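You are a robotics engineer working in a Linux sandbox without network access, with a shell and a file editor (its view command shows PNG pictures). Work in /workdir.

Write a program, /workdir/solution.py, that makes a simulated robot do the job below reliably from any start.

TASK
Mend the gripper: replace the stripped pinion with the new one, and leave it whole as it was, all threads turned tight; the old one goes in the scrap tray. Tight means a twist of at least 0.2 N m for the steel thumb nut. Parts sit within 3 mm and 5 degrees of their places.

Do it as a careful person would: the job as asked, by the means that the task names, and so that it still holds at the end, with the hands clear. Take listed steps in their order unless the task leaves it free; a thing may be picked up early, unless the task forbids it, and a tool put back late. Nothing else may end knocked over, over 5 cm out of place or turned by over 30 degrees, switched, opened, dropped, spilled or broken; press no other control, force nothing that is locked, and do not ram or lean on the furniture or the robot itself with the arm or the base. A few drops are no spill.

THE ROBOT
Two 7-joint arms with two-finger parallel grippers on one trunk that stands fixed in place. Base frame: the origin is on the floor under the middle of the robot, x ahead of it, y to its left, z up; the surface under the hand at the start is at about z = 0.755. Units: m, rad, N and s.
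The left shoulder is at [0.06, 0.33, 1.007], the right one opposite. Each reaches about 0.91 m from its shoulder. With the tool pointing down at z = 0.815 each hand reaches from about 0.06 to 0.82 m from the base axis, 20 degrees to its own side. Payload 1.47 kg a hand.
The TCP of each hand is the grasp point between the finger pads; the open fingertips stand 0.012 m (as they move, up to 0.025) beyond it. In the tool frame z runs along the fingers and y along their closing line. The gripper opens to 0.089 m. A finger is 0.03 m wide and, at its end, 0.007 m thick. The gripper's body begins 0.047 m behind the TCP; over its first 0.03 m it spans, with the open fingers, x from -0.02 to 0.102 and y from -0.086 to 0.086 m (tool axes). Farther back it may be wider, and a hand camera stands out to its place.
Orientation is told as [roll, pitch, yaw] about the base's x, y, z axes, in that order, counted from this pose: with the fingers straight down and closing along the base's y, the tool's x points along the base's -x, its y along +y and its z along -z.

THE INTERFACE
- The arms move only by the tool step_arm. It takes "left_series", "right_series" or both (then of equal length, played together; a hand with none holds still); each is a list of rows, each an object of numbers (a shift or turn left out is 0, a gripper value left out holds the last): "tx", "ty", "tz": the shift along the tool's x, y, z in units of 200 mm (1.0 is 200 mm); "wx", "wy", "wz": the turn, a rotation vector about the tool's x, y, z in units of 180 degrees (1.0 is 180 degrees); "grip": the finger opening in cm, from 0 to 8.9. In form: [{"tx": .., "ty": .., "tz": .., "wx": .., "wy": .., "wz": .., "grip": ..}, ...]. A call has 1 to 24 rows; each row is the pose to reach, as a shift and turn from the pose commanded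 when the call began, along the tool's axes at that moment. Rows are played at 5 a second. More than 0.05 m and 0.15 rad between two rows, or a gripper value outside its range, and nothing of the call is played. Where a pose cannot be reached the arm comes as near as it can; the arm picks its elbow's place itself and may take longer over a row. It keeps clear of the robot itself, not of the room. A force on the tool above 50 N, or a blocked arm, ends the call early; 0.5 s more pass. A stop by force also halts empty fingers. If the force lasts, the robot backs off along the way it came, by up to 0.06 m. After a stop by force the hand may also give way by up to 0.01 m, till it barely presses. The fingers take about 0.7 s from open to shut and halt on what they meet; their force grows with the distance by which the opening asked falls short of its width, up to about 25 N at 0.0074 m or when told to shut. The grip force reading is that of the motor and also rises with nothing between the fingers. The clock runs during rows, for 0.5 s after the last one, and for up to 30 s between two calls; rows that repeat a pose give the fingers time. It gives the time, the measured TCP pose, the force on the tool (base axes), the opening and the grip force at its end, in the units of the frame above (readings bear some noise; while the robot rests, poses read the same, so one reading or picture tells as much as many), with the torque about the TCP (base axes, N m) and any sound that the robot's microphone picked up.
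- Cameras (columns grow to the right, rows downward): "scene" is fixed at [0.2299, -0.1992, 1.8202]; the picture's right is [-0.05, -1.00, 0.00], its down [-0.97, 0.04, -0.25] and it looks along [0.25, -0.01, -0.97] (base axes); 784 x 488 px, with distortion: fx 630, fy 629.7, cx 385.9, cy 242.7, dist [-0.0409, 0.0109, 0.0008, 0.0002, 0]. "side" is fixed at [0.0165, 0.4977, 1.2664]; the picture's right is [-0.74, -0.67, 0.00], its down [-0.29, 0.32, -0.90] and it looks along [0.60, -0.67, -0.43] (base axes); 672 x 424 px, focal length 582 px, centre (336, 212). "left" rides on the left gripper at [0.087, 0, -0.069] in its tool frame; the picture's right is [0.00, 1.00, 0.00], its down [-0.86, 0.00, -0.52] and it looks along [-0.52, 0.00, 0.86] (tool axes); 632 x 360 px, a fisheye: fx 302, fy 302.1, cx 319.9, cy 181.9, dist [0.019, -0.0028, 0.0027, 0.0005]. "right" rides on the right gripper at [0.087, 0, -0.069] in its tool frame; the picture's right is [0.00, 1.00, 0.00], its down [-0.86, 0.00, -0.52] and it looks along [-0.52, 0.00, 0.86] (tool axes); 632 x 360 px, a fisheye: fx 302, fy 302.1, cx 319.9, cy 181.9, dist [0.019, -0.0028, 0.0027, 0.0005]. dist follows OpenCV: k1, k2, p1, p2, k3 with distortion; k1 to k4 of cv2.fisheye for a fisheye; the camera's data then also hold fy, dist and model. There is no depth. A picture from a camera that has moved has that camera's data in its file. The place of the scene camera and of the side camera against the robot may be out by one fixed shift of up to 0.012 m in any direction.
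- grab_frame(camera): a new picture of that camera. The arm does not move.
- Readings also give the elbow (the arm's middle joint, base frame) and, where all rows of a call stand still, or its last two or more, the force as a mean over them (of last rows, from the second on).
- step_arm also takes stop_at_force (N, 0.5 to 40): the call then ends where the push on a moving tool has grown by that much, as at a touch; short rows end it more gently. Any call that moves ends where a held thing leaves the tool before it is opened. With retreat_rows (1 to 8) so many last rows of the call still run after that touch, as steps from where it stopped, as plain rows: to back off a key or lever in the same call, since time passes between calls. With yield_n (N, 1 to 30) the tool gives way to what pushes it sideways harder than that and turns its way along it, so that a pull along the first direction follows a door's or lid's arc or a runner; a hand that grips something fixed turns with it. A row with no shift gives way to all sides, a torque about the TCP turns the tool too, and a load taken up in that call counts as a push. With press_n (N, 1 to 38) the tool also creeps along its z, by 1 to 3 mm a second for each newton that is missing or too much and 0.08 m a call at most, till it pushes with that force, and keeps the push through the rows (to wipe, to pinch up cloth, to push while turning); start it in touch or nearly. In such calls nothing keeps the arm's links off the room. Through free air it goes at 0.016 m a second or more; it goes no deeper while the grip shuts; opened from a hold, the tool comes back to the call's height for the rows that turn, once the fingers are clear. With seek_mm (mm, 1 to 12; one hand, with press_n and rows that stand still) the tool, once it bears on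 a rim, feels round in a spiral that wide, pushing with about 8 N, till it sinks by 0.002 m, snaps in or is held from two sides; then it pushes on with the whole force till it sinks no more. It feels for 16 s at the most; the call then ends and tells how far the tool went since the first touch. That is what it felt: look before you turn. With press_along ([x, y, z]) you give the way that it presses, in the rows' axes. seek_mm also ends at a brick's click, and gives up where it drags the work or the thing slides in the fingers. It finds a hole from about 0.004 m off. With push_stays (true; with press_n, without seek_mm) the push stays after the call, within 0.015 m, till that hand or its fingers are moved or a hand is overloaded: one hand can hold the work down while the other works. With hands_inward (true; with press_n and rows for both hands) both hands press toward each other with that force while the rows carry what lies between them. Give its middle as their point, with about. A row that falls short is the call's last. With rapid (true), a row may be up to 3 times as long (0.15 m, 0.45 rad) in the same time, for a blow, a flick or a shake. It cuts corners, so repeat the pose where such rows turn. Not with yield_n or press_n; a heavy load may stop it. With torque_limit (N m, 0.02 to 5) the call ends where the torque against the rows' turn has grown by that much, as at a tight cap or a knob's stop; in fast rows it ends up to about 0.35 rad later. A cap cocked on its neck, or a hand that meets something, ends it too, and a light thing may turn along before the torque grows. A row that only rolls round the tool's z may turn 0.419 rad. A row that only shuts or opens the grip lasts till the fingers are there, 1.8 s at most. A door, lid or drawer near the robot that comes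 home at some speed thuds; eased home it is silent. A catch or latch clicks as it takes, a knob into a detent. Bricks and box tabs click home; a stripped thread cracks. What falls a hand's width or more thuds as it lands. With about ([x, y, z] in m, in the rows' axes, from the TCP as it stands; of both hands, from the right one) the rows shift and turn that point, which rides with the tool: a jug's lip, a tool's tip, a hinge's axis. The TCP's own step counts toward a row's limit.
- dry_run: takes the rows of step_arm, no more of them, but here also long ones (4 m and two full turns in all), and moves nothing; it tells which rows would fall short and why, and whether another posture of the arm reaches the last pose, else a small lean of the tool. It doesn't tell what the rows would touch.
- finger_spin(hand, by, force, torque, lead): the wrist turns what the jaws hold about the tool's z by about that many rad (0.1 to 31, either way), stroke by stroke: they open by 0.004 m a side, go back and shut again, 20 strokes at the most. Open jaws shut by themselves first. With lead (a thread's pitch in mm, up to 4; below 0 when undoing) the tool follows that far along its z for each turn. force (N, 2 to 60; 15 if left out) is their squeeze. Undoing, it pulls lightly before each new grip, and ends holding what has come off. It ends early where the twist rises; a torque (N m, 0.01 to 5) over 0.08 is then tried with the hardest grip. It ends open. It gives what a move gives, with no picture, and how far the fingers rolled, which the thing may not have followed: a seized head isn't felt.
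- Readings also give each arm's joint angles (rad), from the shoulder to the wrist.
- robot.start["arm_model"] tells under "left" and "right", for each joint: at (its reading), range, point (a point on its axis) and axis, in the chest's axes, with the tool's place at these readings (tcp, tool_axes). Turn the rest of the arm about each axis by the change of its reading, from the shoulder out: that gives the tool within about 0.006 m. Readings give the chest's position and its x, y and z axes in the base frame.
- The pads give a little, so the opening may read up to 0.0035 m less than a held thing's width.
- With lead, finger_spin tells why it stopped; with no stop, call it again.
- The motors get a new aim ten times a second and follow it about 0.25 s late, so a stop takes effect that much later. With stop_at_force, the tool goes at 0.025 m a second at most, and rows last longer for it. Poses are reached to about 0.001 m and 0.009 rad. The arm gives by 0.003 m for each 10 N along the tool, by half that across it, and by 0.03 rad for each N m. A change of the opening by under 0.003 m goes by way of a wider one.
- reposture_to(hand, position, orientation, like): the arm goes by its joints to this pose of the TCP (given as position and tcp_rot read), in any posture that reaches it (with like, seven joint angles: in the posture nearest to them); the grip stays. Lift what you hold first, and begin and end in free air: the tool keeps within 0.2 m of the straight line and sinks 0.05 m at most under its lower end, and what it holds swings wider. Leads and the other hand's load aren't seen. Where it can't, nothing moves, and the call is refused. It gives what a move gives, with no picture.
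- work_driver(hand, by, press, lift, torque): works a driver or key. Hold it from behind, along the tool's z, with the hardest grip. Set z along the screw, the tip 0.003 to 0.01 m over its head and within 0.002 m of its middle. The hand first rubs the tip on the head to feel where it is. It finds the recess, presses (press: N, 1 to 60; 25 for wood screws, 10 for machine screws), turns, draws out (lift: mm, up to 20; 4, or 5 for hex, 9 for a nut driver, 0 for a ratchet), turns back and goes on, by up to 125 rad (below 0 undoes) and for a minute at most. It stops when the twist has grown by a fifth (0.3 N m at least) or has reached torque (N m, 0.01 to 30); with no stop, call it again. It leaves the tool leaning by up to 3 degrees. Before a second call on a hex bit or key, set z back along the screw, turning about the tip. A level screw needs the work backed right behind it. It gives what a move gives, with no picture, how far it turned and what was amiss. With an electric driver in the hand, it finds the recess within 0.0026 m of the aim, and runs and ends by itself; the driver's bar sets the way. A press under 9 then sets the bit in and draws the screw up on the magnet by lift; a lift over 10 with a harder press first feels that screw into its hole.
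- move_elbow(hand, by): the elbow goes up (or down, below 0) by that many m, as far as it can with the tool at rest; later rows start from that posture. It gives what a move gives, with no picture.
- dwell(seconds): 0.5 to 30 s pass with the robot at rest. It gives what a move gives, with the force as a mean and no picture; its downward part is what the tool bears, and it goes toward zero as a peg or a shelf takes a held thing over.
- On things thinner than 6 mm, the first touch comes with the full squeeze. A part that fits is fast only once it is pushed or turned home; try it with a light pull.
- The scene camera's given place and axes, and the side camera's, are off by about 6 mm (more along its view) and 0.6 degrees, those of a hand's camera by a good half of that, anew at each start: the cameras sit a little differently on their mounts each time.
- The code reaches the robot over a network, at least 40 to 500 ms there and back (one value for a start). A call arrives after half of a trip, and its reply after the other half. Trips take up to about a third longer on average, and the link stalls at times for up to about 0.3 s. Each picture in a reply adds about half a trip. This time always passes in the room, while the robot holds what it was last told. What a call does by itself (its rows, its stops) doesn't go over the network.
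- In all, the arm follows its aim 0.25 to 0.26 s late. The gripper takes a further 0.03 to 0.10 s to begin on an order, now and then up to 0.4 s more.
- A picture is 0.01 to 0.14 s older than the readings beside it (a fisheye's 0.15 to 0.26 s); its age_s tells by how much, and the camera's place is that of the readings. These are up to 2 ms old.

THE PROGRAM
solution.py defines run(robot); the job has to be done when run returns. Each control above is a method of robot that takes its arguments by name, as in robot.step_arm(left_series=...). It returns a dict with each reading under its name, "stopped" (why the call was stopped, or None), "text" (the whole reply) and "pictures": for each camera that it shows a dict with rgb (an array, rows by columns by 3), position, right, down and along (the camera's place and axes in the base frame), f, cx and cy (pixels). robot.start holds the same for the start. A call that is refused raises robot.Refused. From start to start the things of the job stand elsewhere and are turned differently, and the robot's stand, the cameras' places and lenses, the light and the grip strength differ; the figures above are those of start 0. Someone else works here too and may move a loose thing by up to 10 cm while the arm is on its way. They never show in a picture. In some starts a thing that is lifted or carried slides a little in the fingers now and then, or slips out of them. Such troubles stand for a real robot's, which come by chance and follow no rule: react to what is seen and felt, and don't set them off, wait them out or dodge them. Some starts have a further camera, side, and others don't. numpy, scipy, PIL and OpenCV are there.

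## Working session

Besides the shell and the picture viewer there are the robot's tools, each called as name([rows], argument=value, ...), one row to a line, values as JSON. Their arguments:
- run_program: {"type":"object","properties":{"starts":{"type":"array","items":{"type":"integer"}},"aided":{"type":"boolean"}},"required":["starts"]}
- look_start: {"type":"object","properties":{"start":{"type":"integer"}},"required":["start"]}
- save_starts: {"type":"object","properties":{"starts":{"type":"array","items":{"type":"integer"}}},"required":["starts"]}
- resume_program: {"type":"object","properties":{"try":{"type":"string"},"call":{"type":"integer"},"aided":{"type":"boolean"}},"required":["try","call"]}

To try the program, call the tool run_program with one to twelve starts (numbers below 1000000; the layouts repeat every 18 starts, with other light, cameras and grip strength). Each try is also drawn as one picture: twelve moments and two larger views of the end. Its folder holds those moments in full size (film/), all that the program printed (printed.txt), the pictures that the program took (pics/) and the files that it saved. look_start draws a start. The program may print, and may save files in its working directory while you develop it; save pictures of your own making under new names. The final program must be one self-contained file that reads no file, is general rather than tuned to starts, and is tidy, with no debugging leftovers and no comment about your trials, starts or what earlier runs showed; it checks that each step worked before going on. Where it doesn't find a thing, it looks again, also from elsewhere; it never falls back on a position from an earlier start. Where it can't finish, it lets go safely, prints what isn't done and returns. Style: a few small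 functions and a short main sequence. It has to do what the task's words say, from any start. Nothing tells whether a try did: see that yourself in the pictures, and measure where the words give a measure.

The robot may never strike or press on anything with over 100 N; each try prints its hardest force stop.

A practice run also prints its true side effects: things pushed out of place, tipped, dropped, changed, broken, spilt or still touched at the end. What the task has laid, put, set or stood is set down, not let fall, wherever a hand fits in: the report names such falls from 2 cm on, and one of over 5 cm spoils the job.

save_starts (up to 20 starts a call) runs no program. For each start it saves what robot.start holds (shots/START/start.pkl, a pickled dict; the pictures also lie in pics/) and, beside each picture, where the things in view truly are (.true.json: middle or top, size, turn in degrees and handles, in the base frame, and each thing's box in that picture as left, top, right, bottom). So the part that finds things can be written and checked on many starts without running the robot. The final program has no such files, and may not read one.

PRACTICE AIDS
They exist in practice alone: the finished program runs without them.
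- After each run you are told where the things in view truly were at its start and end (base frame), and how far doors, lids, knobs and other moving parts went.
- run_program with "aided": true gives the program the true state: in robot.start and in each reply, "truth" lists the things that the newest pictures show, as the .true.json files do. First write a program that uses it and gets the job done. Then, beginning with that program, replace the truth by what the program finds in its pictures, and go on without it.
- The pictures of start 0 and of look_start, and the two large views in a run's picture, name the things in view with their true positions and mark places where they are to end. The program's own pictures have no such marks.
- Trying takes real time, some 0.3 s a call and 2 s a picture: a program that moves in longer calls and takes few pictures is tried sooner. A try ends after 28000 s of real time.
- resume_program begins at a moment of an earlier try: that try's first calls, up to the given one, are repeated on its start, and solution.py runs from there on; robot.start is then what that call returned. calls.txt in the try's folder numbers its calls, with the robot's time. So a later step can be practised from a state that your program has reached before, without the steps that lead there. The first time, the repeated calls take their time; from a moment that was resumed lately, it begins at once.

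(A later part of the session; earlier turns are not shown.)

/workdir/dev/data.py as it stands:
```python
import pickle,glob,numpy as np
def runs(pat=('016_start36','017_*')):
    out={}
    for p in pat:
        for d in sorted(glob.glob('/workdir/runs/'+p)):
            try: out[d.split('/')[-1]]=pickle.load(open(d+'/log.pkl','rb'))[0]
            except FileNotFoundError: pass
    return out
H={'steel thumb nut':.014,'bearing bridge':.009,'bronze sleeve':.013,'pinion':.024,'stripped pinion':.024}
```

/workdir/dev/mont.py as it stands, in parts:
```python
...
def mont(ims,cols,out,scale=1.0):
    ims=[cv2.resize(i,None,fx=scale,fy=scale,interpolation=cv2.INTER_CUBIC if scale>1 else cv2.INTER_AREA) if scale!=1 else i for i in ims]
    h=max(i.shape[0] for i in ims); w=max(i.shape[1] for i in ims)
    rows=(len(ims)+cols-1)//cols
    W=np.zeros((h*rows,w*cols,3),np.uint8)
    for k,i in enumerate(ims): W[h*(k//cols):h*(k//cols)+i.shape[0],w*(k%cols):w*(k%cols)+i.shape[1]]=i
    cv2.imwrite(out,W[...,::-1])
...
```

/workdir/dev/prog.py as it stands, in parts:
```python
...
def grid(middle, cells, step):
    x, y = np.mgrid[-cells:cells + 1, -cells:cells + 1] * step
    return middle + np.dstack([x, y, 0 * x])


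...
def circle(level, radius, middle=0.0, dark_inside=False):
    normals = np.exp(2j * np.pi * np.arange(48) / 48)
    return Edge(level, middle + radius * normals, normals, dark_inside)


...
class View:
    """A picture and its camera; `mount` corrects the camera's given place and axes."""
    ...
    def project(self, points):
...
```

```bash
cd /workdir; cat dev/spy.py; cat dev/tb.sh; cat dev/show.py; cat dev/events.py; ls runs | tail -40; nproc; df -h /workdir | tail -1
```

```text
# ---- dev only ----
import pickle, time, traceback
LOG, CALLS, AIMS, DEPTH = [], [], [], [0]
STATE = {'t': 0}
def note(*a):
    with open('notes.txt', 'a') as f: print(f"[{len(CALLS):4d} {STATE['t']:6.1f}]" + '  ' * DEPTH[0], *a, file=f)

class Spy:
    def __init__(s, robot):
        s.r = robot; s.start = robot.start; s.Refused = robot.Refused; s.last = robot.start
    def __getattr__(s, name):
        def call(**kw):
            try:
                r = getattr(s.r, name)(**kw)
            except s.Refused as e:
                note('REFUSED', name, str(e)[:200]); raise
            if name != 'grab_frame': s.last = r; STATE['t'] = r['t']
            side = 'left' if 'left_series' in kw or kw.get('hand') == 'left' or kw.get('camera') == 'left' else 'right'
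            if name == 'dwell' and STATE.get('bench') and STATE['bench'].hand: side = STATE['bench'].hand.side
            p = np.array(s.last[side + '_position']); line = []
            if r.get('stopped'): note('STOP', np.round(p, 4).tolist(), r['stopped'][:110])
            if 'heard:' in r.get('text', ''): note('HEARD', r['text'].split('heard:')[1].split('\n')[0])
            for o in r.get('truth', []):
                if 'centre' not in o or o['name'] in ('gripper leaflet', 'milk jug'): continue
                line.append((o['name'], *np.round(o['centre'], 4).tolist(), o.get('yaw'), o.get('tilt')))
            if line: STATE['truth'] = line
            if name == 'grab_frame':
                LOG.append(dict(r['pictures'][kw['camera']], tag=STATE.get('tag'), part=STATE.get('part'), p=p, rot=s.last[side + '_tcp_rot'], truth=r.get('truth'), side=kw['camera'], call=len(CALLS)))
                note('PIC', len(LOG) - 1)
            CALLS.append((name, side, {k: v for k, v in kw.items() if not k.endswith('series')}, s.last['t'], p, s.last[side + '_tcp_rot'], s.last[side + '_gripper_width'], s.last[side + '_contact_force'], r.get('stopped'), line, s.last[side + '_elbow']))
            AIMS.append(({k: v for k, v in kw.items() if k.endswith('series')}, r.get('text'), s.last[side + '_joint angles']))
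            return r
        return call

def brief(v):
    if isinstance(v, Sighting): return f'<{np.round(v.place, 4).tolist()} yaw {np.degrees(v.yaw):.1f} s {v.score:.2f}>'
    if isinstance(v, Part): return f'{v.name}({v.where} {np.round(v.place, 4).tolist()} {np.degrees(v.yaw):.0f})'
    if isinstance(v, np.ndarray) and v.size <= 6: return str(np.round(v, 4).tolist())
    if isinstance(v, (float, np.floating)): return f'{v:.4f}'
    if isinstance(v, (bool, np.bool_, int, str)) or v is None: return str(v)
    if isinstance(v, Hand): return v.side
    return getattr(v, '__name__', '')

TRUE = {'left nut': 'steel thumb nut', 'right nut': 'steel thumb nut', 'bridge': 'bearing bridge', 'sleeve': 'bronze sleeve', 'new pinion': 'pinion', 'stripped pinion': 'stripped pinion'}
def truth_of(part):
    c = [l for l in STATE.get('truth', []) if l[0] == TRUE[part.name]]
    if not c: return ''
    l = min(c, key=lambda l: np.linalg.norm(np.array(l[1:3]) - part.place[:2]))
    return f'TRUE off {np.round(1000 * (np.array(l[1:4]) - part.kind.size[2] / 2 * UP - part.place), 1).tolist()} yaw {l[4]} tilt {l[5]}'

def trace(owner, name, enter=True, only_top=False):
    f = owner[name] if isinstance(owner, dict) else getattr(owner, name)
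    def g(*a, **k):
        if only_top and STATE.get('quiet'): return f(*a, **k)
        for x in a:
            if isinstance(x, Bench): STATE['bench'] = x
            if isinstance(x, Part): STATE['part'] = x.name
        args = ' '.join(filter(None, map(brief, a)))
        if enter: note('>', name, args); DEPTH[0] += 1; old = STATE.get('tag'); STATE['tag'] = name
        if only_top: STATE['quiet'] = True
        t0 = time.process_time()
        try:
            r = f(*a, **k)
        except Trouble as e:
            note('TROUBLE', name, e); raise
        finally:
            if only_top: STATE['quiet'] = False
            if enter: DEPTH[0] -= 1; STATE['tag'] = old
        more = ''
        if name in ('accept', 'find_seated', 'set_down'): more = brief(a[1]) + ' ' + truth_of(a[1])
        if name == 'calibrate': more = f'mount {np.round(1000 * a[0].hand.mount, 1).tolist()} origin {brief(a[0].origin)} yaw {np.degrees(a[0].yaw):.2f}'
        if name in ('take', 'fit'): more = f'offset {brief(a[1].offset)} turn {np.degrees(a[1].turn):.1f}'
        if name in ('close_on', 'carry', 'lift'): h = STATE['bench'].hand; more = f"w {h.read('gripper_width')} F {h.read('gripper_force')} at {brief(h.position)}"
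        if name == 'settle': more = f'err {np.round(1000 * (a[0].position - a[1]), 1).tolist()}'
        if name == 'press_home': more = f'short {1000 * (a[0].position[2] - a[2]):.1f}'
        if r is not None or more: note('<' if enter else '=', name, brief(r), more, f'cpu {time.process_time() - t0:.1f}' if time.process_time() - t0 > 1 else '')
        return r
    g.__name__ = name
    if isinstance(owner, dict): owner[name] = g
    else: setattr(owner, name, g)

for n in 'survey find_gripper measure_table search find_loose find_seated reach_for lift carry hand_over approach_loose take set_down lay_aside scrap turn_nut unscrew screw_tight press_home fit let_go transfer use'.split():
    if n in globals(): trace(globals(), n)
for n in 'find_tray accept close_on'.split(): trace(globals(), n, False)
trace(globals(), 'calibrate', False, True)
for n in 'look find_height find_edges find_patch'.split(): trace(globals(), n, False, True)
for n in 'best_heading free_spot'.split(): trace(Bench, n, False)
trace(Hand, 'settle', False)

real_run = run
def run(robot):
    try:
        real_run(Spy(robot))
    except BaseException:
        note(traceback.format_exc()); raise
    finally:
        pickle.dump((LOG, CALLS), open('log.pkl', 'wb'))
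        b = STATE.get('bench')
        pickle.dump((AIMS, b and dict(origin=b.origin, yaw=b.yaw, bare=b.bare, headroom=b.headroom, tray=b.tray and tuple(b.tray), mounts={h.side: h.mount for h in b.hands})), open('more.pkl', 'wb'))
#!/bin/bash
# tb.sh RUN PATTERN before after [nth]
grep -v "find_edges\|> use\|= settle" /workdir/runs/$1/notes.txt | grep -m${5:-1} -B$3 -A$4 "$2" | cut -c1-175 | sed 's/(right hand): //; s/(left hand): //'
import sys; sys.path.insert(0,'/workdir/dev')
from data import *; from mont import mont
import cv2
run=sys.argv[1]; tags=sys.argv[2].split(','); cols=int(sys.argv[3]); sc=float(sys.argv[4])
ims=[]
for r,L in runs((run,)).items():
    for i,l in enumerate(L):
        if l['tag'] in tags or l['tag']+':'+str(l.get('part')) in tags or str(i) in tags:
            im=l['rgb'].copy(); cv2.putText(im,f"{r[-7:]} {i} {l['tag']} {l.get('part','')}",(4,16),0,0.55,(255,255,0),2); ims.append(im)
print(len(ims)); mont(ims,cols,'view/a.png',sc)
import pickle,sys,glob,numpy as np
from scipy.spatial.transform import Rotation as R
HOLD={'steel thumb nut':.021,'bearing bridge':.0223,'bronze sleeve':.0207,'pinion':.026,'stripped pinion':.026}
def events(d):
    LOG,C=pickle.load(open(d+'/log.pkl','rb'))
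    print('==',d)
    last={}; held=None
    for k,(n,side,kw,t,p,rot,w,F,stop,line,elb) in enumerate(C):
        cur={}
        for l in line:
            if l[0] in HOLD or l[0]=='scrap tray':
                cur.setdefault(l[0],[]).append(l)
        for name,ls in cur.items():
            for l in ls:
                c=np.array(l[1:4]); prev=last.get(name,[])
                if not prev: continue
                q=min(prev,key=lambda x:np.linalg.norm(np.array(x[0][1:4])-c)); pc=np.array(q[0][1:4]); pp=q[1]
                near=np.linalg.norm(c-p+[0,0,HOLD.get(name,0)])<0.02; pnear=np.linalg.norm(pc-pp+[0,0,HOLD.get(name,0)])<0.02
                if near and pnear and w>0.01:
                    a=R.from_euler('xyz',rot).inv().apply(c-p); b=R.from_euler('xyz',q[2]).inv().apply(pc-pp)
                    if abs(w-q[3])<0.001 and np.linalg.norm(p-pp)>0.004 and np.linalg.norm(c-pc)>0.003 and (np.linalg.norm(a-b)>0.0025 or abs((l[5] or 0)-(q[0][5] or 0))>2):
                        print(f'  {k} t{t} SLIDE {name} {np.round(1000*(a-b),1)} tilt {q[0][5]}->{l[5]} {kw}')
                elif np.linalg.norm(c-pc)>0.006 and len(prev)>=len(ls) and not near:
                    print(f'  {k} t{t} {"DROP" if pnear else "MOVED"} {name} {pc}->{c} yaw {q[0][4]}->{l[4]} tilt {l[5]} hand {np.round(pp,3)}->{np.round(p,3)} w {w} {(stop or "")[:50]}')
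        for name,ls in cur.items():
            old=[x for x in last.get(name,[])]
            new=[(l,p,rot,w) for l in ls]
            if name=='steel thumb nut' and len(new)==1 and len(old)==2:
                new.append(max(old,key=lambda x:np.linalg.norm(np.array(x[0][1:4])-np.array(new[0][0][1:4]))))
            last[name]=new
for d in sorted(glob.glob(f'/workdir/runs/{sys.argv[1]}*')):
    try: events(d)
    except FileNotFoundError: pass
017_start44
017_start46
017_start47
017_start48
017_start50
017_start52
017_start53
018_start46
019_start46
020_start46
021_start46
022_start46
023_start46
024_start46
025_start54
025_start55
025_start56
025_start57
025_start58
025_start59
025_start60
025_start61
025_start62
025_start63
025_start64
025_start70
026_start54
026_start58
027_start65
027_start66
027_start67
027_start68
027_start69
027_start71
027_start73
027_start74
027_start75
027_start77
027_start82
027_start88
2
/dev/vda        252G  3.9G   78G   5% /
```

View /workdir/start0/pics/000_scene.png

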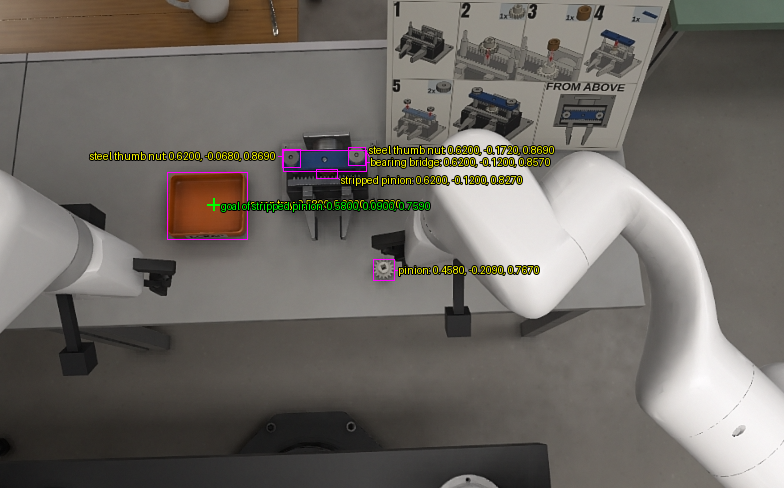

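```bash
cd /workdir; grep -n "TROUBLE\|STOP" runs/027_start77/notes.txt | cut -c1-170 | head -60
```

```text
19:[  23   44.9]     STOP [0.4211, 0.2498, 0.8864] stopped in row 4 (left hand): the force on the tool changed by as much as was asked; the commanded pose now li
66:[  72  187.2]       STOP [0.4979, 0.3694, 0.7821] stopped in row 8 (left hand): the force on the tool changed by as much as was asked; the commanded pose now li
93:[ 129  315.2]       STOP [0.3247, 0.0617, 0.7819] stopped in row 8 (left hand): the force on the tool changed by as much as was asked; the commanded pose now li
117:[ 145  344.4]       STOP [0.5887, 0.2493, 0.782] stopped in row 8 (left hand): the force on the tool changed by as much as was asked; the commanded pose now li
140:[ 159  366.8]       STOP [0.5577, 0.353, 0.7834] stopped in row 7 (left hand): the force on the tool changed by as much as was asked; the commanded pose now li
167:[ 176  395.5]       STOP [0.3816, 0.4419, 0.7957] stopped in row 7 (left hand): the force on the tool changed by as much as was asked; the commanded pose now li
189:[ 186  411.5]       TROUBLE settle the left hand fell short
190:[ 186  411.5]       TROUBLE reach_for the left hand fell short
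191:[ 186  411.5]     TROUBLE take the left hand fell short
193:[ 189  415.8]     TROUBLE let_go the left hand fell short
211:[ 206  441.0]     TROUBLE close_on the new pinion is not in the fingers
212:[ 206  441.0]     TROUBLE take the new pinion is not in the fingers
235:[ 228  474.3]     TROUBLE take the new pinion lay against something and has to be set down flat
242:[ 231  485.6]         STOP [0.5018, 0.4299, 0.7924] stopped in row 8 (left hand): the force on the tool changed by as much as was asked; the commanded pose now li
273:[ 255  517.6]       STOP [0.4206, 0.2294, 0.897] stopped in row 4 (left hand): the force on the tool changed by as much as was asked; the commanded pose now li
274:[ 256  522.3]       STOP [0.4199, 0.2295, 0.8533] stopped in row 2 (left hand): it sank and bears again, or is held from two sides; the commanded pose is now th
311:[ 278  551.2]       STOP [0.4199, 0.2304, 0.8888] stopped in row 4 (left hand): the force on the tool changed by as much as was asked; the commanded pose now li
312:[ 279  559.2]       STOP [0.4193, 0.23, 0.8685] stopped in row 2 (left hand): it sank and bears again, or is held from two sides; the commanded pose is now th
349:[ 301  587.8]       STOP [0.4201, 0.2295, 0.8799] stopped in row 9 (left hand): the force on the tool changed by as much as was asked; the commanded pose now li
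387:[ 324  622.4]       STOP [0.4195, 0.1784, 0.9024] stopped in row 4 (left hand): the force on the tool changed by as much as was asked; the commanded pose now li
388:[ 325  629.2]       STOP [0.4198, 0.1779, 0.896] stopped in row 2 (left hand): it sank and bears again, or is held from two sides; the commanded pose is now th
393:[ 368  731.5]         STOP [0.4211, 0.1785, 0.8907] stopped in row 7 (left hand): the torque grew by the amount asked; the commanded pose is now the measured one
396:[ 373  739.3]       STOP [0.4205, 0.1778, 0.8899] stopped in row 4 (left hand): the torque grew by the amount asked; the commanded pose is now the measured one
432:[ 398  772.8]       STOP [0.4199, 0.2817, 0.8959] stopped in row 5 (left hand): the force on the tool changed by as much as was asked; the commanded pose now li
437:[ 438  864.5]         STOP [0.4194, 0.2813, 0.8893] stopped in row 7 (left hand): the torque grew by the amount asked; the commanded pose is now the measured one
440:[ 442  876.1]       STOP [0.4204, 0.2813, 0.8898] stopped in row 19 (left hand): the torque grew by the amount asked; the commanded pose is now the measured one
```

```bash
cd /workdir; dev/tb.sh 027_start77 "transfer new pinion" 0 110
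```

```text
[ 180  398.4] > transfer new pinion(table [0.5143, 0.237, 0.755] 10) fit
[ 180  398.4]   > take new pinion(table [0.5143, 0.237, 0.755] 10)
[ 180  398.4]     > approach_loose new pinion(table [0.5143, 0.237, 0.755] 10)
[ 180  398.4]       > find_loose new pinion(table [0.5143, 0.237, 0.755] 10)
[ 180  398.4]         = best_heading 0.0000  
[ 181  402.9]         PIC 21
[ 182  402.9]         = look <[0.5114, 0.2384, 0.755] yaw 7.8 s 0.58>  
[ 182  402.9]         = accept True new pinion(table [0.5114, 0.2384, 0.755] 8) TRUE off [-1.4, -0.4, 4.0] yaw -94.0 tilt 16 
[ 182  402.9]       = best_heading 1.5708  
[ 184  409.4]       PIC 22
[ 185  409.4]       = look <[0.5139, 0.235, 0.755] yaw 12.4 s 0.71>  
[ 185  409.4]       = accept True new pinion(table [0.5139, 0.235, 0.755] 12) TRUE off [-3.9, 3.0, 4.0] yaw -94.0 tilt 16 
[ 185  409.4]     < approach_loose 1.5708  cpu 1.5
[ 185  409.4]     > reach_for new pinion(table [0.5139, 0.235, 0.755] 12) 1.5708
[ 186  411.5]       TROUBLE settle the left hand fell short
[ 186  411.5]       TROUBLE reach_for the left hand fell short
[ 186  411.5]     TROUBLE take the left hand fell short
[ 186  411.5]   > let_go new pinion(table [0.5139, 0.235, 0.755] 12)
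[ 189  415.8]     TROUBLE let_go the left hand fell short
[ 189  415.8]   > let_go new pinion(table [0.5139, 0.235, 0.755] 12)
[ 192  419.6]   > take new pinion(table [0.5139, 0.235, 0.755] 12)
[ 192  419.6]     > approach_loose new pinion(table [0.5139, 0.235, 0.755] 12)
[ 192  419.6]       > find_loose new pinion(table [0.5139, 0.235, 0.755] 12)
[ 192  419.6]         = best_heading 0.0000  
[ 193  423.5]         PIC 23
[ 194  423.5]         = look <[0.5116, 0.2383, 0.755] yaw 77.5 s 0.58>  
[ 194  423.5]         = accept True new pinion(table [0.5116, 0.2383, 0.755] 77) TRUE off [-1.6, -0.3, 4.0] yaw -94.0 tilt 16 
[ 194  423.5]       = best_heading 0.0000  
[ 196  427.6]       PIC 24
[ 197  427.6]       = look <[0.5088, 0.2377, 0.755] yaw 85.0 s 0.58>  
[ 197  427.6]       = accept True new pinion(table [0.5088, 0.2377, 0.755] 85) TRUE off [1.2, 0.3, 4.0] yaw -94.0 tilt 16 
[ 197  427.6]     < approach_loose 0.0000  cpu 1.6
[ 197  427.6]     > reach_for new pinion(table [0.5088, 0.2377, 0.755] 85) 0.0000
[ 206  441.0]     TROUBLE close_on the new pinion is not in the fingers
[ 206  441.0]     TROUBLE take the new pinion is not in the fingers
[ 206  441.0]   > let_go new pinion(table [0.5088, 0.2377, 0.755] 85)
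[ 209  446.0]   > take new pinion(table [0.5088, 0.2377, 0.755] 85)
[ 209  446.0]     > approach_loose new pinion(table [0.5088, 0.2377, 0.755] 85)
[ 209  446.0]       > find_loose new pinion(table [0.5088, 0.2377, 0.755] 85)
[ 209  446.0]         = best_heading 1.5708  
[ 210  449.9]         PIC 25
[ 211  449.9]         = look <[0.5168, 0.2359, 0.755] yaw 8.4 s 0.70>  
[ 211  449.9]         = accept True new pinion(table [0.5168, 0.2359, 0.755] 8) TRUE off [-2.8, 1.1, 4.0] yaw -94.0 tilt 14 
[ 211  449.9]       = best_heading 0.0000  
[ 213  456.3]       PIC 26
[ 214  456.3]       = look <[0.5119, 0.2371, 0.755] yaw 85.6 s 0.64>  
[ 214  456.3]       = accept True new pinion(table [0.5119, 0.2371, 0.755] 86) TRUE off [2.1, -0.1, 4.0] yaw -94.0 tilt 14 
[ 214  456.3]     < approach_loose 0.0000  cpu 1.5
[ 214  456.3]     > reach_for new pinion(table [0.5119, 0.2371, 0.755] 86) 0.0000
[ 227  474.3]     = close_on None w 0.0195 F 3.3 at [0.5124, 0.2368, 0.7934] 
[ 227  474.3]     PIC 27
[ 228  474.3]     > lift new pinion(table [0.5119, 0.2371, 0.755] 86)
[ 228  474.3]     < lift None w 0.0195 F 3.3 at [0.5124, 0.2368, 0.7934] 
[ 228  474.3]     TROUBLE take the new pinion lay against something and has to be set down flat
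[ 228  474.3]   > let_go new pinion(hand [0.5119, 0.2371, 0.755] 86)
[ 229  476.4]     > lay_aside new pinion(hand [0.5119, 0.2371, 0.755] 86)
[ 229  476.4]       = free_spot [0.5007, 0.4297, 0.755]  
[ 229  476.4]       > set_down new pinion(hand [0.5119, 0.2371, 0.755] 86) [0.5007, 0.4297, 0.755]
[ 229  476.4]         > carry new pinion(hand [0.5119, 0.2371, 0.755] 86) [0.5007, 0.4297, 0.755] 1.5708
[ 231  483.2]         < carry None w 0.0195 F 2.9 at [0.4988, 0.4292, 0.8081] 
[ 231  485.6]         STOP [0.5018, 0.4299, 0.7924] stopped in row 8 the force on the tool changed by as much as was asked; the commanded pose now li
[ 234  488.9]       < set_down None new pinion(table [0.5007, 0.4297, 0.755] 90) TRUE off [0.3, 1.3, 0.0] yaw 1.0 tilt 0 
[ 234  488.9]   > take new pinion(table [0.5007, 0.4297, 0.755] 90)
[ 234  488.9]     > approach_loose new pinion(table [0.5007, 0.4297, 0.755] 90)
[ 234  488.9]       > find_loose new pinion(table [0.5007, 0.4297, 0.755] 90)
[ 234  488.9]         = best_heading 1.5708  
[ 235  490.4]         PIC 28
[ 236  490.4]         = look <[0.5011, 0.4299, 0.755] yaw 1.2 s 0.91>  
[ 236  490.4]         = accept True new pinion(table [0.5011, 0.4299, 0.755] 1) TRUE off [-0.1, 1.1, 0.0] yaw 1.0 tilt 0 
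[ 236  490.4]       = best_heading 1.5708  
[ 238  494.6]       PIC 29
[ 239  494.6]       = look <[0.5015, 0.4296, 0.755] yaw 1.1 s 1.07>  
[ 239  494.6]       = accept True new pinion(table [0.5015, 0.4296, 0.755] 1) TRUE off [-0.5, 1.4, 0.0] yaw 1.0 tilt 0 
[ 239  494.6]     < approach_loose 1.5708  cpu 1.8
[ 239  494.6]     > reach_for new pinion(table [0.5015, 0.4296, 0.755] 1) 1.5708
[ 249  508.4]     = close_on None w 0.019 F 4.0 at [0.5013, 0.4297, 0.7933] 
[ 249  508.4]     PIC 30
[ 250  508.4]     > lift new pinion(table [0.5015, 0.4296, 0.755] 1)
[ 250  508.4]     < lift None w 0.019 F 4.0 at [0.5013, 0.4297, 0.7933] 
[ 250  508.4]   < take None offset [0.0002, 0.0006, 0.0383] turn -88.9 cpu 1.9
[ 250  508.4]   > fit new pinion(hand [0.5015, 0.4296, 0.755] 1)
[ 250  508.4]     > carry new pinion(hand [0.5015, 0.4296, 0.755] 1) [0.4207, 0.2297, 0.815] 1.5518
[ 251  512.2]     < carry None w 0.019 F 3.9 at [0.4202, 0.2308, 0.925] 
[ 251  512.2]     PIC 31
[ 252  512.2]     = find_height <[0.4211, 0.2311, 0.8868] yaw 0.0 s 1.34>  
[ 255  516.0]     > press_home left new pinion(hand [0.5015, 0.4296, 0.755] 1) 0.8532
[ 255  517.6]       STOP [0.4206, 0.2294, 0.897] stopped in row 4 the force on the tool changed by as much as was asked; the commanded pose now li
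[ 256  522.3]       STOP [0.4199, 0.2295, 0.8533] stopped in row 2 it sank and bears again, or is held from two sides; the commanded pose is now th
[ 257  522.3]     < press_home None short 0.1 
[ 258  523.5]     > find_seated new pinion(seat [0.5015, 0.4296, 0.755] 1)
[ 260  525.9]       PIC 32
[ 261  525.9]       = find_height <[0.4204, 0.2297, 0.8149] yaw 0.3 s 0.70>  cpu 1.7
[ 261  525.9]     < find_seated True new pinion(seat [0.4207, 0.2297, 0.815] 0) TRUE off [-0.7, 0.3, 0.0] yaw 0.0 tilt 0 cpu 1.7
[ 261  525.9]   < fit None offset [0.0002, 0.0006, 0.0383] turn -88.9 cpu 1.9
[ 261  525.9] > transfer sleeve(table [0.5567, 0.3537, 0.755] 90) fit
[ 261  525.9]   > take sleeve(table [0.5567, 0.3537, 0.755] 90)
[ 261  525.9]     > approach_loose sleeve(table [0.5567, 0.3537, 0.755] 90)
[ 261  525.9]       > find_loose sleeve(table [0.5567, 0.3537, 0.755] 90)
[ 261  525.9]         = best_heading 1.5708  
[ 262  530.2]         PIC 33
[ 263  530.2]         = look <[0.5585, 0.3526, 0.755] yaw 0.0 s 0.98>  
[ 263  530.2]         = accept True sleeve(table [0.5585, 0.3526, 0.755] 0) TRUE off [-0.5, 0.4, -0.5] yaw -90.0 tilt 0 
[ 263  530.2]       = best_heading 1.5708  
[ 265  533.8]       PIC 34
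[ 266  533.8]       = look <[0.5583, 0.3524, 0.755] yaw 0.0 s 1.37>  
[ 266  533.8]       = accept True sleeve(table [0.5583, 0.3524, 0.755] 0) TRUE off [-0.3, 0.6, -0.5] yaw -90.0 tilt 0 
[ 266  533.8]     < approach_loose 1.5708  
[ 266  533.8]     > reach_for sleeve(table [0.5583, 0.3524, 0.755] 0) 1.5708
[ 272  542.2]     = close_on None w 0.016 F 3.6 at [0.5581, 0.3526, 0.7825] 
[ 272  542.2]     PIC 35
[ 273  542.2]     > lift sleeve(table [0.5583, 0.3524, 0.755] 0)
```

```bash
cd /workdir; python3 - <<'E'
import pickle,numpy as np
LOG,C=pickle.load(open('runs/027_start77/log.pkl','rb'))
A,B=pickle.load(open('runs/027_start77/more.pkl','rb'))
for k in range(180,196):
    n,side,kw,t,p,rot,w,F,stop,line,elb=C[k]
    print(k,n,kw,t,p,np.round(rot,2),w,F,elb,A[k][2], len(list(A[k][0].values())[0]) if A[k][0] else '')
print(A[185][1][:1500])
print(A[185][0])
E
python3 dev/show.py 027_start77 21,22,23,24,25,26 3 0.8
```

```text
180 step_arm {} 402.9 [0.5148 0.2357 0.9348] [ 0.   -0.    3.14] 0.0318 [0.1, 0.3, -0.3] [0.1191, 0.3179, 1.298] [0.154, 0.021, 0.049, 2.112, 0.0, 1.014, 0.199] 14
181 grab_frame {'camera': 'left'} 402.9 [0.5148 0.2357 0.9348] [ 0.   -0.    3.14] 0.0318 [0.1, 0.3, -0.3] [0.1191, 0.3179, 1.298] [0.154, 0.021, 0.049, 2.112, 0.0, 1.014, 0.199] 
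182 step_arm {} 407.8 [0.5121 0.2383 0.9339] [ 0.   -0.   -1.57] 0.0318 [-0.3, 0.2, -0.9] [0.1145, 0.3185, 1.3017] [0.159, 0.007, 0.042, 2.131, 0.002, 1.002, 1.768] 14
183 step_arm {} 409.4 [0.5098 0.2378 0.8392] [ 0.   -0.   -1.57] 0.0318 [0.7, -1.6, 1.4] [0.1536, 0.3126, 1.2911] [0.161, 0.152, 0.042, 2.258, -0.007, 0.73, 1.775] 4
184 grab_frame {'camera': 'left'} 409.4 [0.5098 0.2378 0.8392] [ 0.   -0.   -1.57] 0.0318 [0.7, -1.6, 1.4] [0.1536, 0.3126, 1.2911] [0.161, 0.152, 0.042, 2.258, -0.007, 0.73, 1.775] 
185 step_arm {} 411.5 [0.5144 0.2379 0.8372] [-0.02  0.   -1.57] 0.0353 [-10.3, 8.4, 33.7] [0.1643, 0.3116, 1.2867] [0.161, 0.183, 0.04, 2.218, -0.009, 0.761, 1.773] 2
186 dwell {'seconds': 1} 413.3 [0.5144 0.2378 0.8372] [-0.02  0.   -1.57] 0.0353 [-10.1, 8.6, 34.0] [0.1643, 0.3116, 1.2867] [0.161, 0.183, 0.04, 2.218, -0.009, 0.761, 1.773] 
187 step_arm {} 414.2 [0.5145 0.2378 0.8372] [-0.02  0.   -1.57] 0.0353 [-9.4, 8.7, 34.3] [0.1643, 0.3116, 1.2867] [0.161, 0.183, 0.04, 2.218, -0.009, 0.761, 1.773] 1
188 step_arm {} 415.8 [0.5123 0.2364 0.9171] [ 0.02 -0.   -1.57] 0.0324 [-0.6, -0.1, -0.4] [0.1174, 0.3189, 1.3001] [0.162, 0.019, 0.042, 2.173, 0.002, 0.932, 1.77] 4
189 dwell {'seconds': 1} 417.5 [0.5123 0.2364 0.9168] [ 0.02 -0.   -1.57] 0.0324 [-0.7, 0.5, -0.5] [0.117, 0.3159, 1.2985] [0.162, 0.019, 0.042, 2.173, 0.002, 0.932, 1.77] 
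190 step_arm {} 418.4 [0.5124 0.2364 0.9169] [ 0.02 -0.   -1.57] 0.0324 [0.2, -0.7, 0.0] [0.117, 0.3159, 1.2985] [0.162, 0.019, 0.042, 2.173, 0.002, 0.932, 1.77] 1
191 step_arm {} 419.6 [0.5124 0.2362 0.9333] [ 0.   -0.   -1.57] 0.0324 [-0.5, -0.2, 0.3] [0.1167, 0.3213, 1.2977] [0.162, 0.009, 0.042, 2.133, 0.0, 0.997, 1.772] 2
192 step_arm {} 423.5 [0.5137 0.2333 0.9321] [0.   0.   3.14] 0.0324 [-0.4, -0.7, -0.1] [0.1172, 0.3181, 1.2967] [0.152, 0.017, 0.058, 2.128, -0.002, 0.995, 0.209] 14
193 grab_frame {'camera': 'left'} 423.5 [0.5137 0.2333 0.9321] [0.   0.   3.14] 0.0324 [-0.4, -0.7, -0.1] [0.1172, 0.3181, 1.2967] [0.152, 0.017, 0.058, 2.128, -0.002, 0.995, 0.209] 
194 step_arm {} 426.1 [0.512  0.2365 0.9321] [0.   0.   3.14] 0.0324 [-1.1, -0.5, -0.5] [0.1127, 0.3178, 1.2992] [0.15, 0.009, 0.054, 2.136, -0.002, 0.993, 0.204] 2
195 step_arm {} 427.6 [0.5109 0.2355 0.8363] [0.   0.   3.14] 0.0324 [-0.2, 0.3, -0.3] [0.1552, 0.3112, 1.2889] [0.152, 0.161, 0.056, 2.255, -0.014, 0.723, 0.216] 4
t: 411.5
left_position: [0.5144, 0.2379, 0.8372]
left_tcp_rot: [-0.019, 0.003, -1.573]
left_contact_force: [-10.3, 8.4, 33.7]
left_moment: [0.08, 1.14, -0.21]
left_gripper_width: 0.0353
left_gripper_force: 9.1
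left_joint angles: [0.161, 0.183, 0.04, 2.218, -0.009, 0.761, 1.773]
left_elbow: [0.1643, 0.3116, 1.2867]
right_position: [0.299, -0.5501, 1.1497]
right_tcp_rot: [-0.004, 0.0, 1.644]
right_contact_force: [-0.1, 0.6, -0.7]
right_moment: [0.02, 0.0, 0.0]
right_gripper_width: 0.0888
right_gripper_force: 0.1
right_joint angles: [-0.716, -0.471, -0.019, 1.962, -0.007, 1.649, 0.766]
right_elbow: [-0.0079, -0.2735, 1.2932]
left joints allow a turn about the tool's z of: [5.585, -1.396]
chest position: [-0.0008, -0.0002, 1.007]
chest axes: [[1.0, 0.0, 0.0008], [0.0, 1.0, 0.0001], [-0.0008, -0.0001, 1.0]]
head pan, tilt: [0.483, 0.916]
{'left_series': [{'tx': -0.017044719791214216, 'ty': 0.012974748707770815, 'tz': 0.08999999999999952, 'wx': 0.0, 'wy': 0.0, 'wz': 0.0}, {'tx': -0.017044719791214216, 'ty': 0.012974748707770815, 'tz': 0.08999999999999952, 'wx': 0.0, 'wy': 0.0, 'wz': 0.0}]}
6
```

View /workdir/view/a.png

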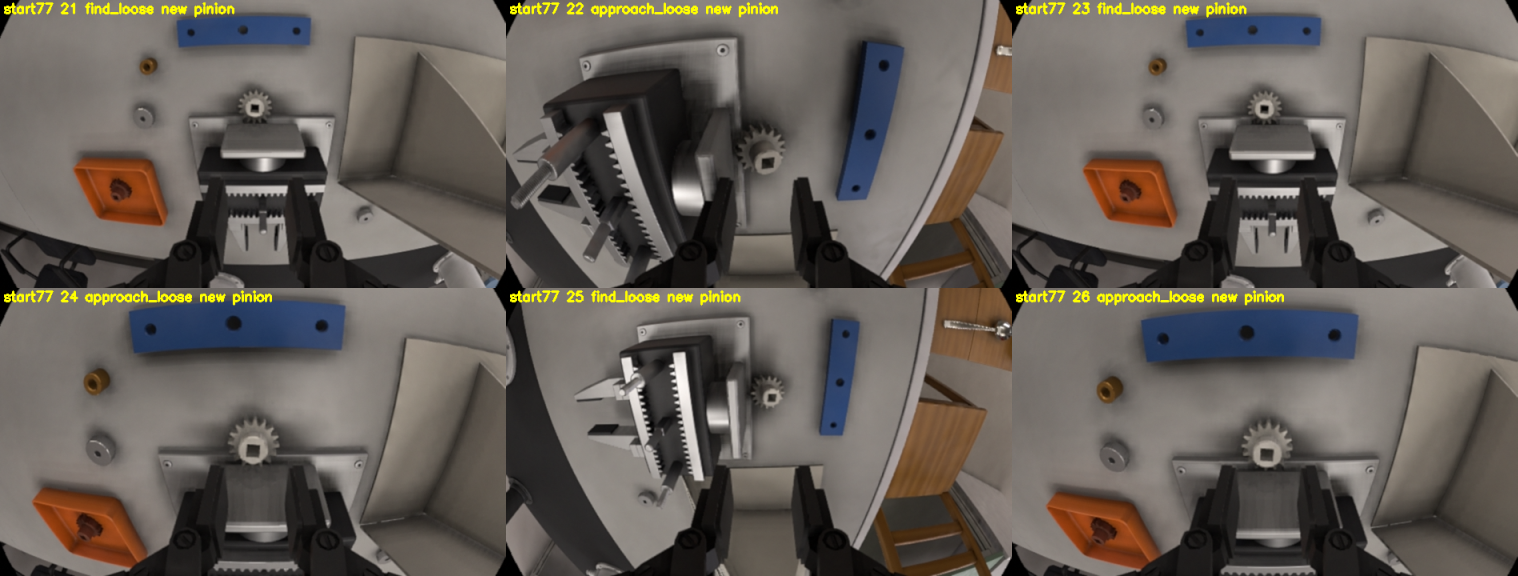

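```bash
cd /workdir; cat dev/data.py dev/mont.py; python3 - <<'E'
import pickle,numpy as np
LOG,C=pickle.load(open('runs/027_start69/log.pkl','rb'))
for i,l in enumerate(LOG):
    if i>16: print(i,l['tag'],l['part'],np.round(l['p'],3), np.round(l['rot'],2))
for o in LOG[-1]['truth']: print(o)
E
```

```text
import pickle,glob,numpy as np
def runs(pat=('016_start36','017_*')):
    out={}
    for p in pat:
        for d in sorted(glob.glob('/workdir/runs/'+p)):
            try: out[d.split('/')[-1]]=pickle.load(open(d+'/log.pkl','rb'))[0]
            except FileNotFoundError: pass
    return out
H={'steel thumb nut':.014,'bearing bridge':.009,'bronze sleeve':.013,'pinion':.024,'stripped pinion':.024}
import sys,cv2,numpy as np
def mont(ims,cols,out,scale=1.0):
    ims=[cv2.resize(i,None,fx=scale,fy=scale,interpolation=cv2.INTER_CUBIC if scale>1 else cv2.INTER_AREA) if scale!=1 else i for i in ims]
    h=max(i.shape[0] for i in ims); w=max(i.shape[1] for i in ims)
    rows=(len(ims)+cols-1)//cols
    W=np.zeros((h*rows,w*cols,3),np.uint8)
    for k,i in enumerate(ims): W[h*(k//cols):h*(k//cols)+i.shape[0],w*(k%cols):w*(k%cols)+i.shape[1]]=i
    cv2.imwrite(out,W[...,::-1])
if __name__=='__main__':
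    mont([cv2.imread(f)[...,::-1] for f in sys.argv[4:]],int(sys.argv[2]),sys.argv[1],float(sys.argv[3]))
17 find_seated sleeve [0.519 0.08  0.934] [-0.    0.   -1.57]
18 find_loose sleeve [0.558 0.176 0.933] [-0.    0.   -1.57]
19 search sleeve [ 0.401 -0.121  1.04 ] [-0.    0.   -1.57]
20 search sleeve [0.38  0.081 1.042] [-0.   0.  -1.4]
21 search sleeve [0.483 0.339 1.04 ] [-0.    0.   -1.57]
22 search sleeve [0.46  0.2   1.005] [ 0.   0.  -0.7]
23 search sleeve [0.52 0.08 1.  ] [-0.    0.   -2.79]
24 find_loose sleeve [ 0.486 -0.005  0.933] [-0.    0.   -1.57]
25 search sleeve [ 0.399 -0.121  1.04 ] [-0.    0.   -1.57]
26 search sleeve [0.38  0.08  1.041] [ 0.   -0.   -1.39]
27 search sleeve [0.48  0.34  1.041] [-0.    0.   -1.57]
28 search sleeve [0.46  0.2   1.005] [-0.  -0.  -0.7]
29 search sleeve [0.52  0.08  1.001] [-0.   -0.   -2.79]
30 approach_loose sleeve [ 0.487 -0.004  0.828] [-0.    0.   -1.57]
31 find_loose sleeve [ 0.487 -0.004  0.933] [-0.    0.   -1.57]
32 search sleeve [ 0.4   -0.119  1.04 ] [ 0.   -0.   -1.57]
33 search sleeve [0.38  0.081 1.038] [-0.  -0.  -1.4]
34 search sleeve [0.479 0.34  1.039] [-0.   -0.01 -1.56]
35 search sleeve [0.46  0.2   1.003] [-0.  -0.  -0.7]
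36 search sleeve [0.521 0.08  0.999] [ 0.   -0.   -2.79]
37 approach_loose sleeve [ 0.487 -0.005  0.826] [ 0.   -0.   -1.57]
38 find_loose sleeve [ 0.488 -0.004  0.934] [-0.    0.   -1.57]
39 search sleeve [ 0.399 -0.12   1.041] [ 0.    0.   -1.57]
40 search sleeve [0.38  0.079 1.041] [-0.    0.   -1.39]
41 search sleeve [0.48 0.34 1.04] [ 0.    0.   -1.57]
42 search sleeve [0.46  0.202 1.006] [-0.   0.  -0.7]
43 search sleeve [0.52  0.08  1.001] [-0.    0.   -2.79]
44 find_loose sleeve [ 0.487 -0.004  0.933] [-0.   -0.   -1.57]
45 search sleeve [ 0.399 -0.12   1.041] [ 0.   -0.   -1.57]
46 search sleeve [0.38 0.08 1.04] [-0.  -0.  -1.4]
47 search sleeve [0.48  0.34  1.038] [ 0.   -0.   -1.57]
48 search sleeve [0.46  0.2   1.004] [ 0.   0.  -0.7]
49 search sleeve [0.52  0.079 1.   ] [ 0.   -0.   -2.79]
50 find_loose sleeve [ 0.487 -0.005  0.934] [ 0.   -0.   -1.57]
51 search sleeve [ 0.4  -0.12  1.04] [ 0.    0.   -1.57]
52 search sleeve [0.38  0.081 1.041] [ 0.  -0.  -1.4]
53 search sleeve [0.481 0.34  1.041] [ 0.   -0.01 -1.56]
54 search sleeve [0.46  0.2   1.005] [ 0.   0.  -0.7]
55 search sleeve [0.52 0.08 1.  ] [ 0.    0.   -2.79]
56 approach_loose sleeve [ 0.488 -0.005  0.828] [ 0.   -0.   -1.57]
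57 find_loose sleeve [ 0.486 -0.005  0.933] [ 0.    0.   -1.57]
{'name': 'pinion', 'centre': [0.419, -0.088, 0.767], 'size': [0.036, 0.036, 0.024], 'yaw': -120.0, 'tilt': 0, 'foot_top_z': [0.755, 0.779]}
{'name': 'bronze sleeve', 'centre': [0.505, 0.088, 0.833], 'size': [0.017, 0.016, 0.013], 'yaw': -111.0, 'tilt': 90, 'foot_top_z': [0.825, 0.841]}
{'name': 'bearing bridge', 'centre': [0.662, 0.204, 0.759], 'size': [0.132, 0.028, 0.009], 'yaw': -90.0, 'tilt': 0, 'foot_top_z': [0.755, 0.764]}
{'name': 'steel thumb nut', 'centre': [0.593, 0.219, 0.762], 'size': [0.026, 0.026, 0.014], 'yaw': 133.0, 'tilt': 0, 'foot_top_z': [0.755, 0.769]}
{'name': 'steel thumb nut', 'centre': [0.49, -0.12, 0.762], 'size': [0.026, 0.026, 0.014], 'yaw': 28.0, 'tilt': 0, 'foot_top_z': [0.755, 0.769]}
{'name': 'stripped pinion', 'centre': [0.52, 0.08, 0.827], 'size': [0.036, 0.036, 0.024], 'yaw': -90.0, 'tilt': 0, 'foot_top_z': [0.815, 0.839]}
{'name': 'scrap', 'top': [0.48, 0.29, 0.759], 'size': [0.124, 0.104], 'yaw': -90.0}
{'name': 'gripper leaflet', 'centre': [0.669, -0.225, 0.888], 'size': [0.42, 0.193, 0.265], 'yaw': -90.0, 'tilt': 0, 'foot_top_z': [0.755, 1.02]}
{'name': 'scrap tray', 'centre': [0.48, 0.29, 0.769], 'size': [0.13, 0.11, 0.028], 'yaw': -90.0, 'tilt': 0, 'foot_top_z': [0.755, 0.783]}
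```

```bash
cd /workdir; python3 - <<'E'
import pickle,numpy as np,sys,cv2
sys.path.insert(0,'dev')
from mont import mont
LOG,C=pickle.load(open('runs/027_start69/log.pkl','rb'))
L2,_=pickle.load(open('runs/027_start77/log.pkl','rb'))
ims=[LOG[17]['rgb'][0:300,130:510],LOG[20]['rgb'][30:330,200:580],LOG[22]['rgb'][30:330,200:580],LOG[23]['rgb'][0:300,130:510],L2[25]['rgb'][0:300,0:380],L2[21]['rgb'][60:360,130:510]]
mont(ims,3,'view/a.png',1.6)
E
```

```text
(no output)
```

View /workdir/view/a.png

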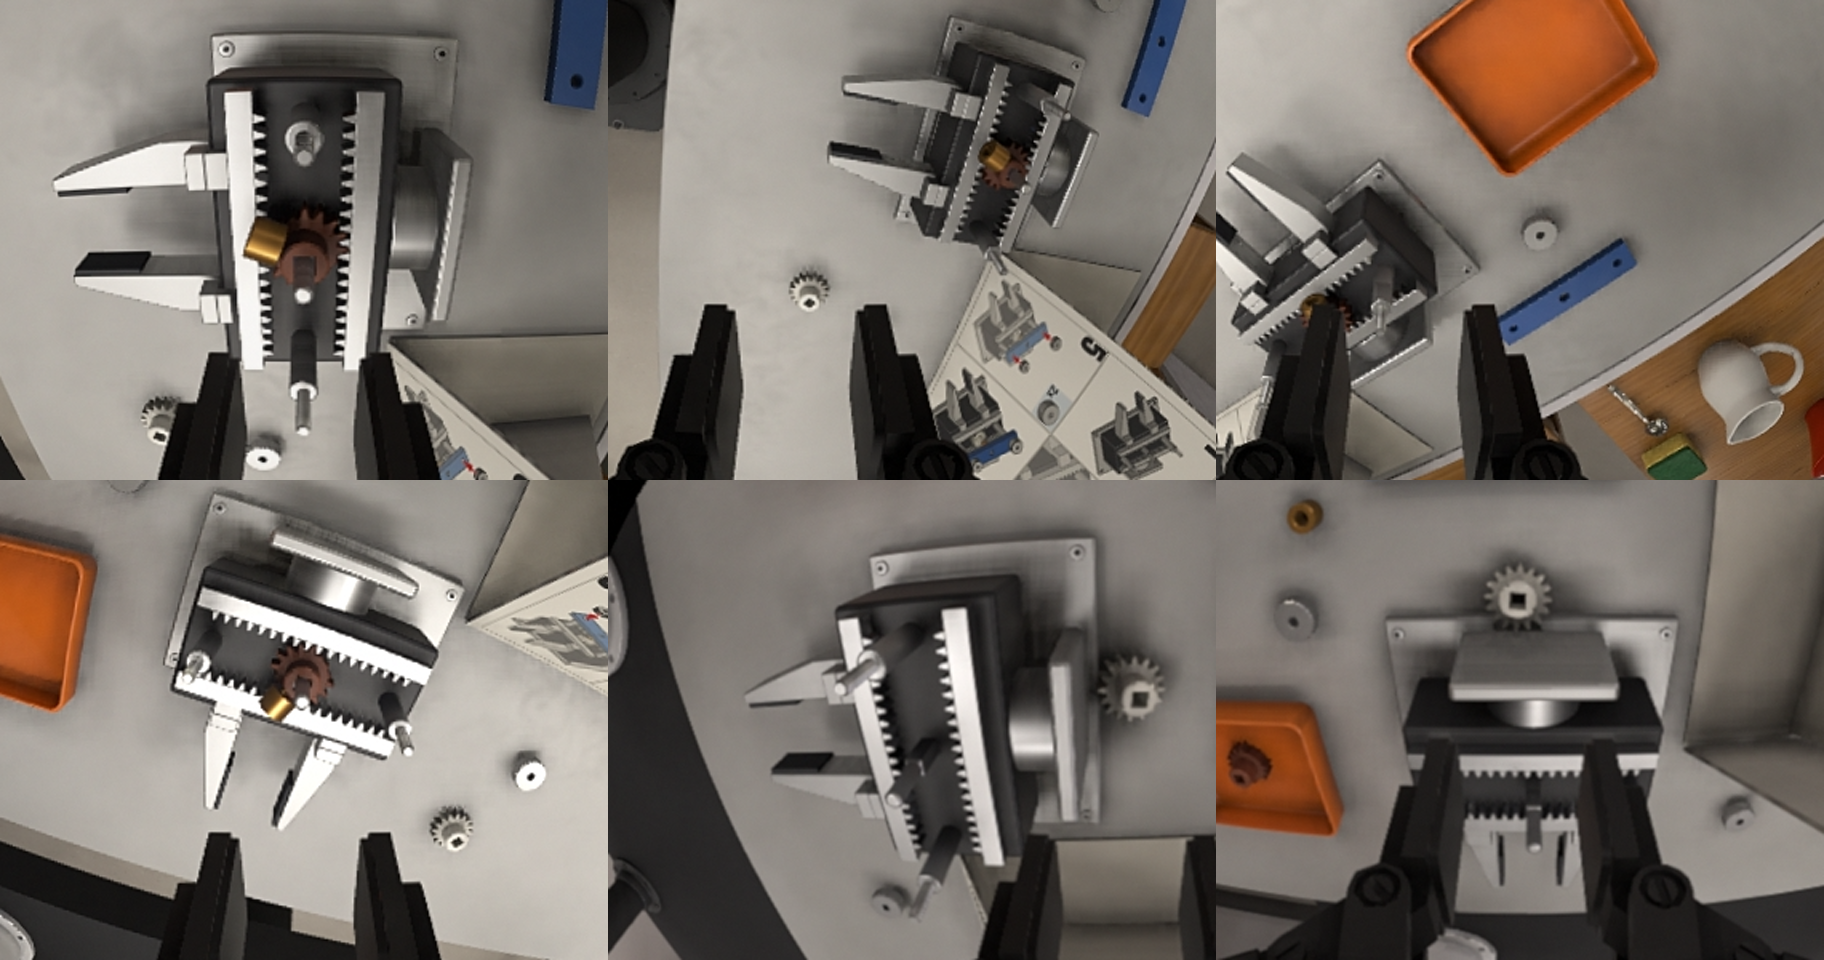

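```bash
cd /workdir; cat > dev/t7.py <<'E'
import pickle,numpy as np,sys,cv2
sys.path.insert(0,'dev')
from mont import mont
import prog as P
def load(run):
    L,_=pickle.load(open(f'runs/{run}/log.pkl','rb')); A,B=pickle.load(open(f'runs/{run}/more.pkl','rb'))
    return L,B
def ortho(l,B,h,cells=300,step=0.00045):
    v=P.View(l,B['mounts'][l['side']])
    s=v.project(P.grid(B['origin']+h*P.UP,cells,step)).astype(np.float32)
    im=cv2.remap(l['rgb'],s,None,cv2.INTER_CUBIC)[::-1,::-1].copy()
    for k in range(-12,13,2):
        c=int(round(cells-k*0.01/step)); 
        for j in range(-12,13,2):
            d=int(round(cells-j*0.01/step)); cv2.circle(im,(c,d),1,(255,0,0),-1)
        cv2.putText(im,str(k),(c-5,12),0,0.4,(255,255,0),1); cv2.putText(im,str(k),(0,c+4),0,0.4,(255,255,0),1)
    cv2.putText(im,f'h={h}',(30,40),0,0.6,(0,255,0),2)
    return im
if __name__=='__main__':
    L,B=load('027_start69'); L2,B2=load('027_start77')
    mont([ortho(L[17],B,0.07),ortho(L[23],B,0.07),ortho(L[20],B,0.07),ortho(L[17],B,0.055),ortho(L[23],B,0.055),ortho(L[20],B,0.055)],3,'view/a.png',1)
E
python3 dev/t7.py
```

```text
(no output)
```

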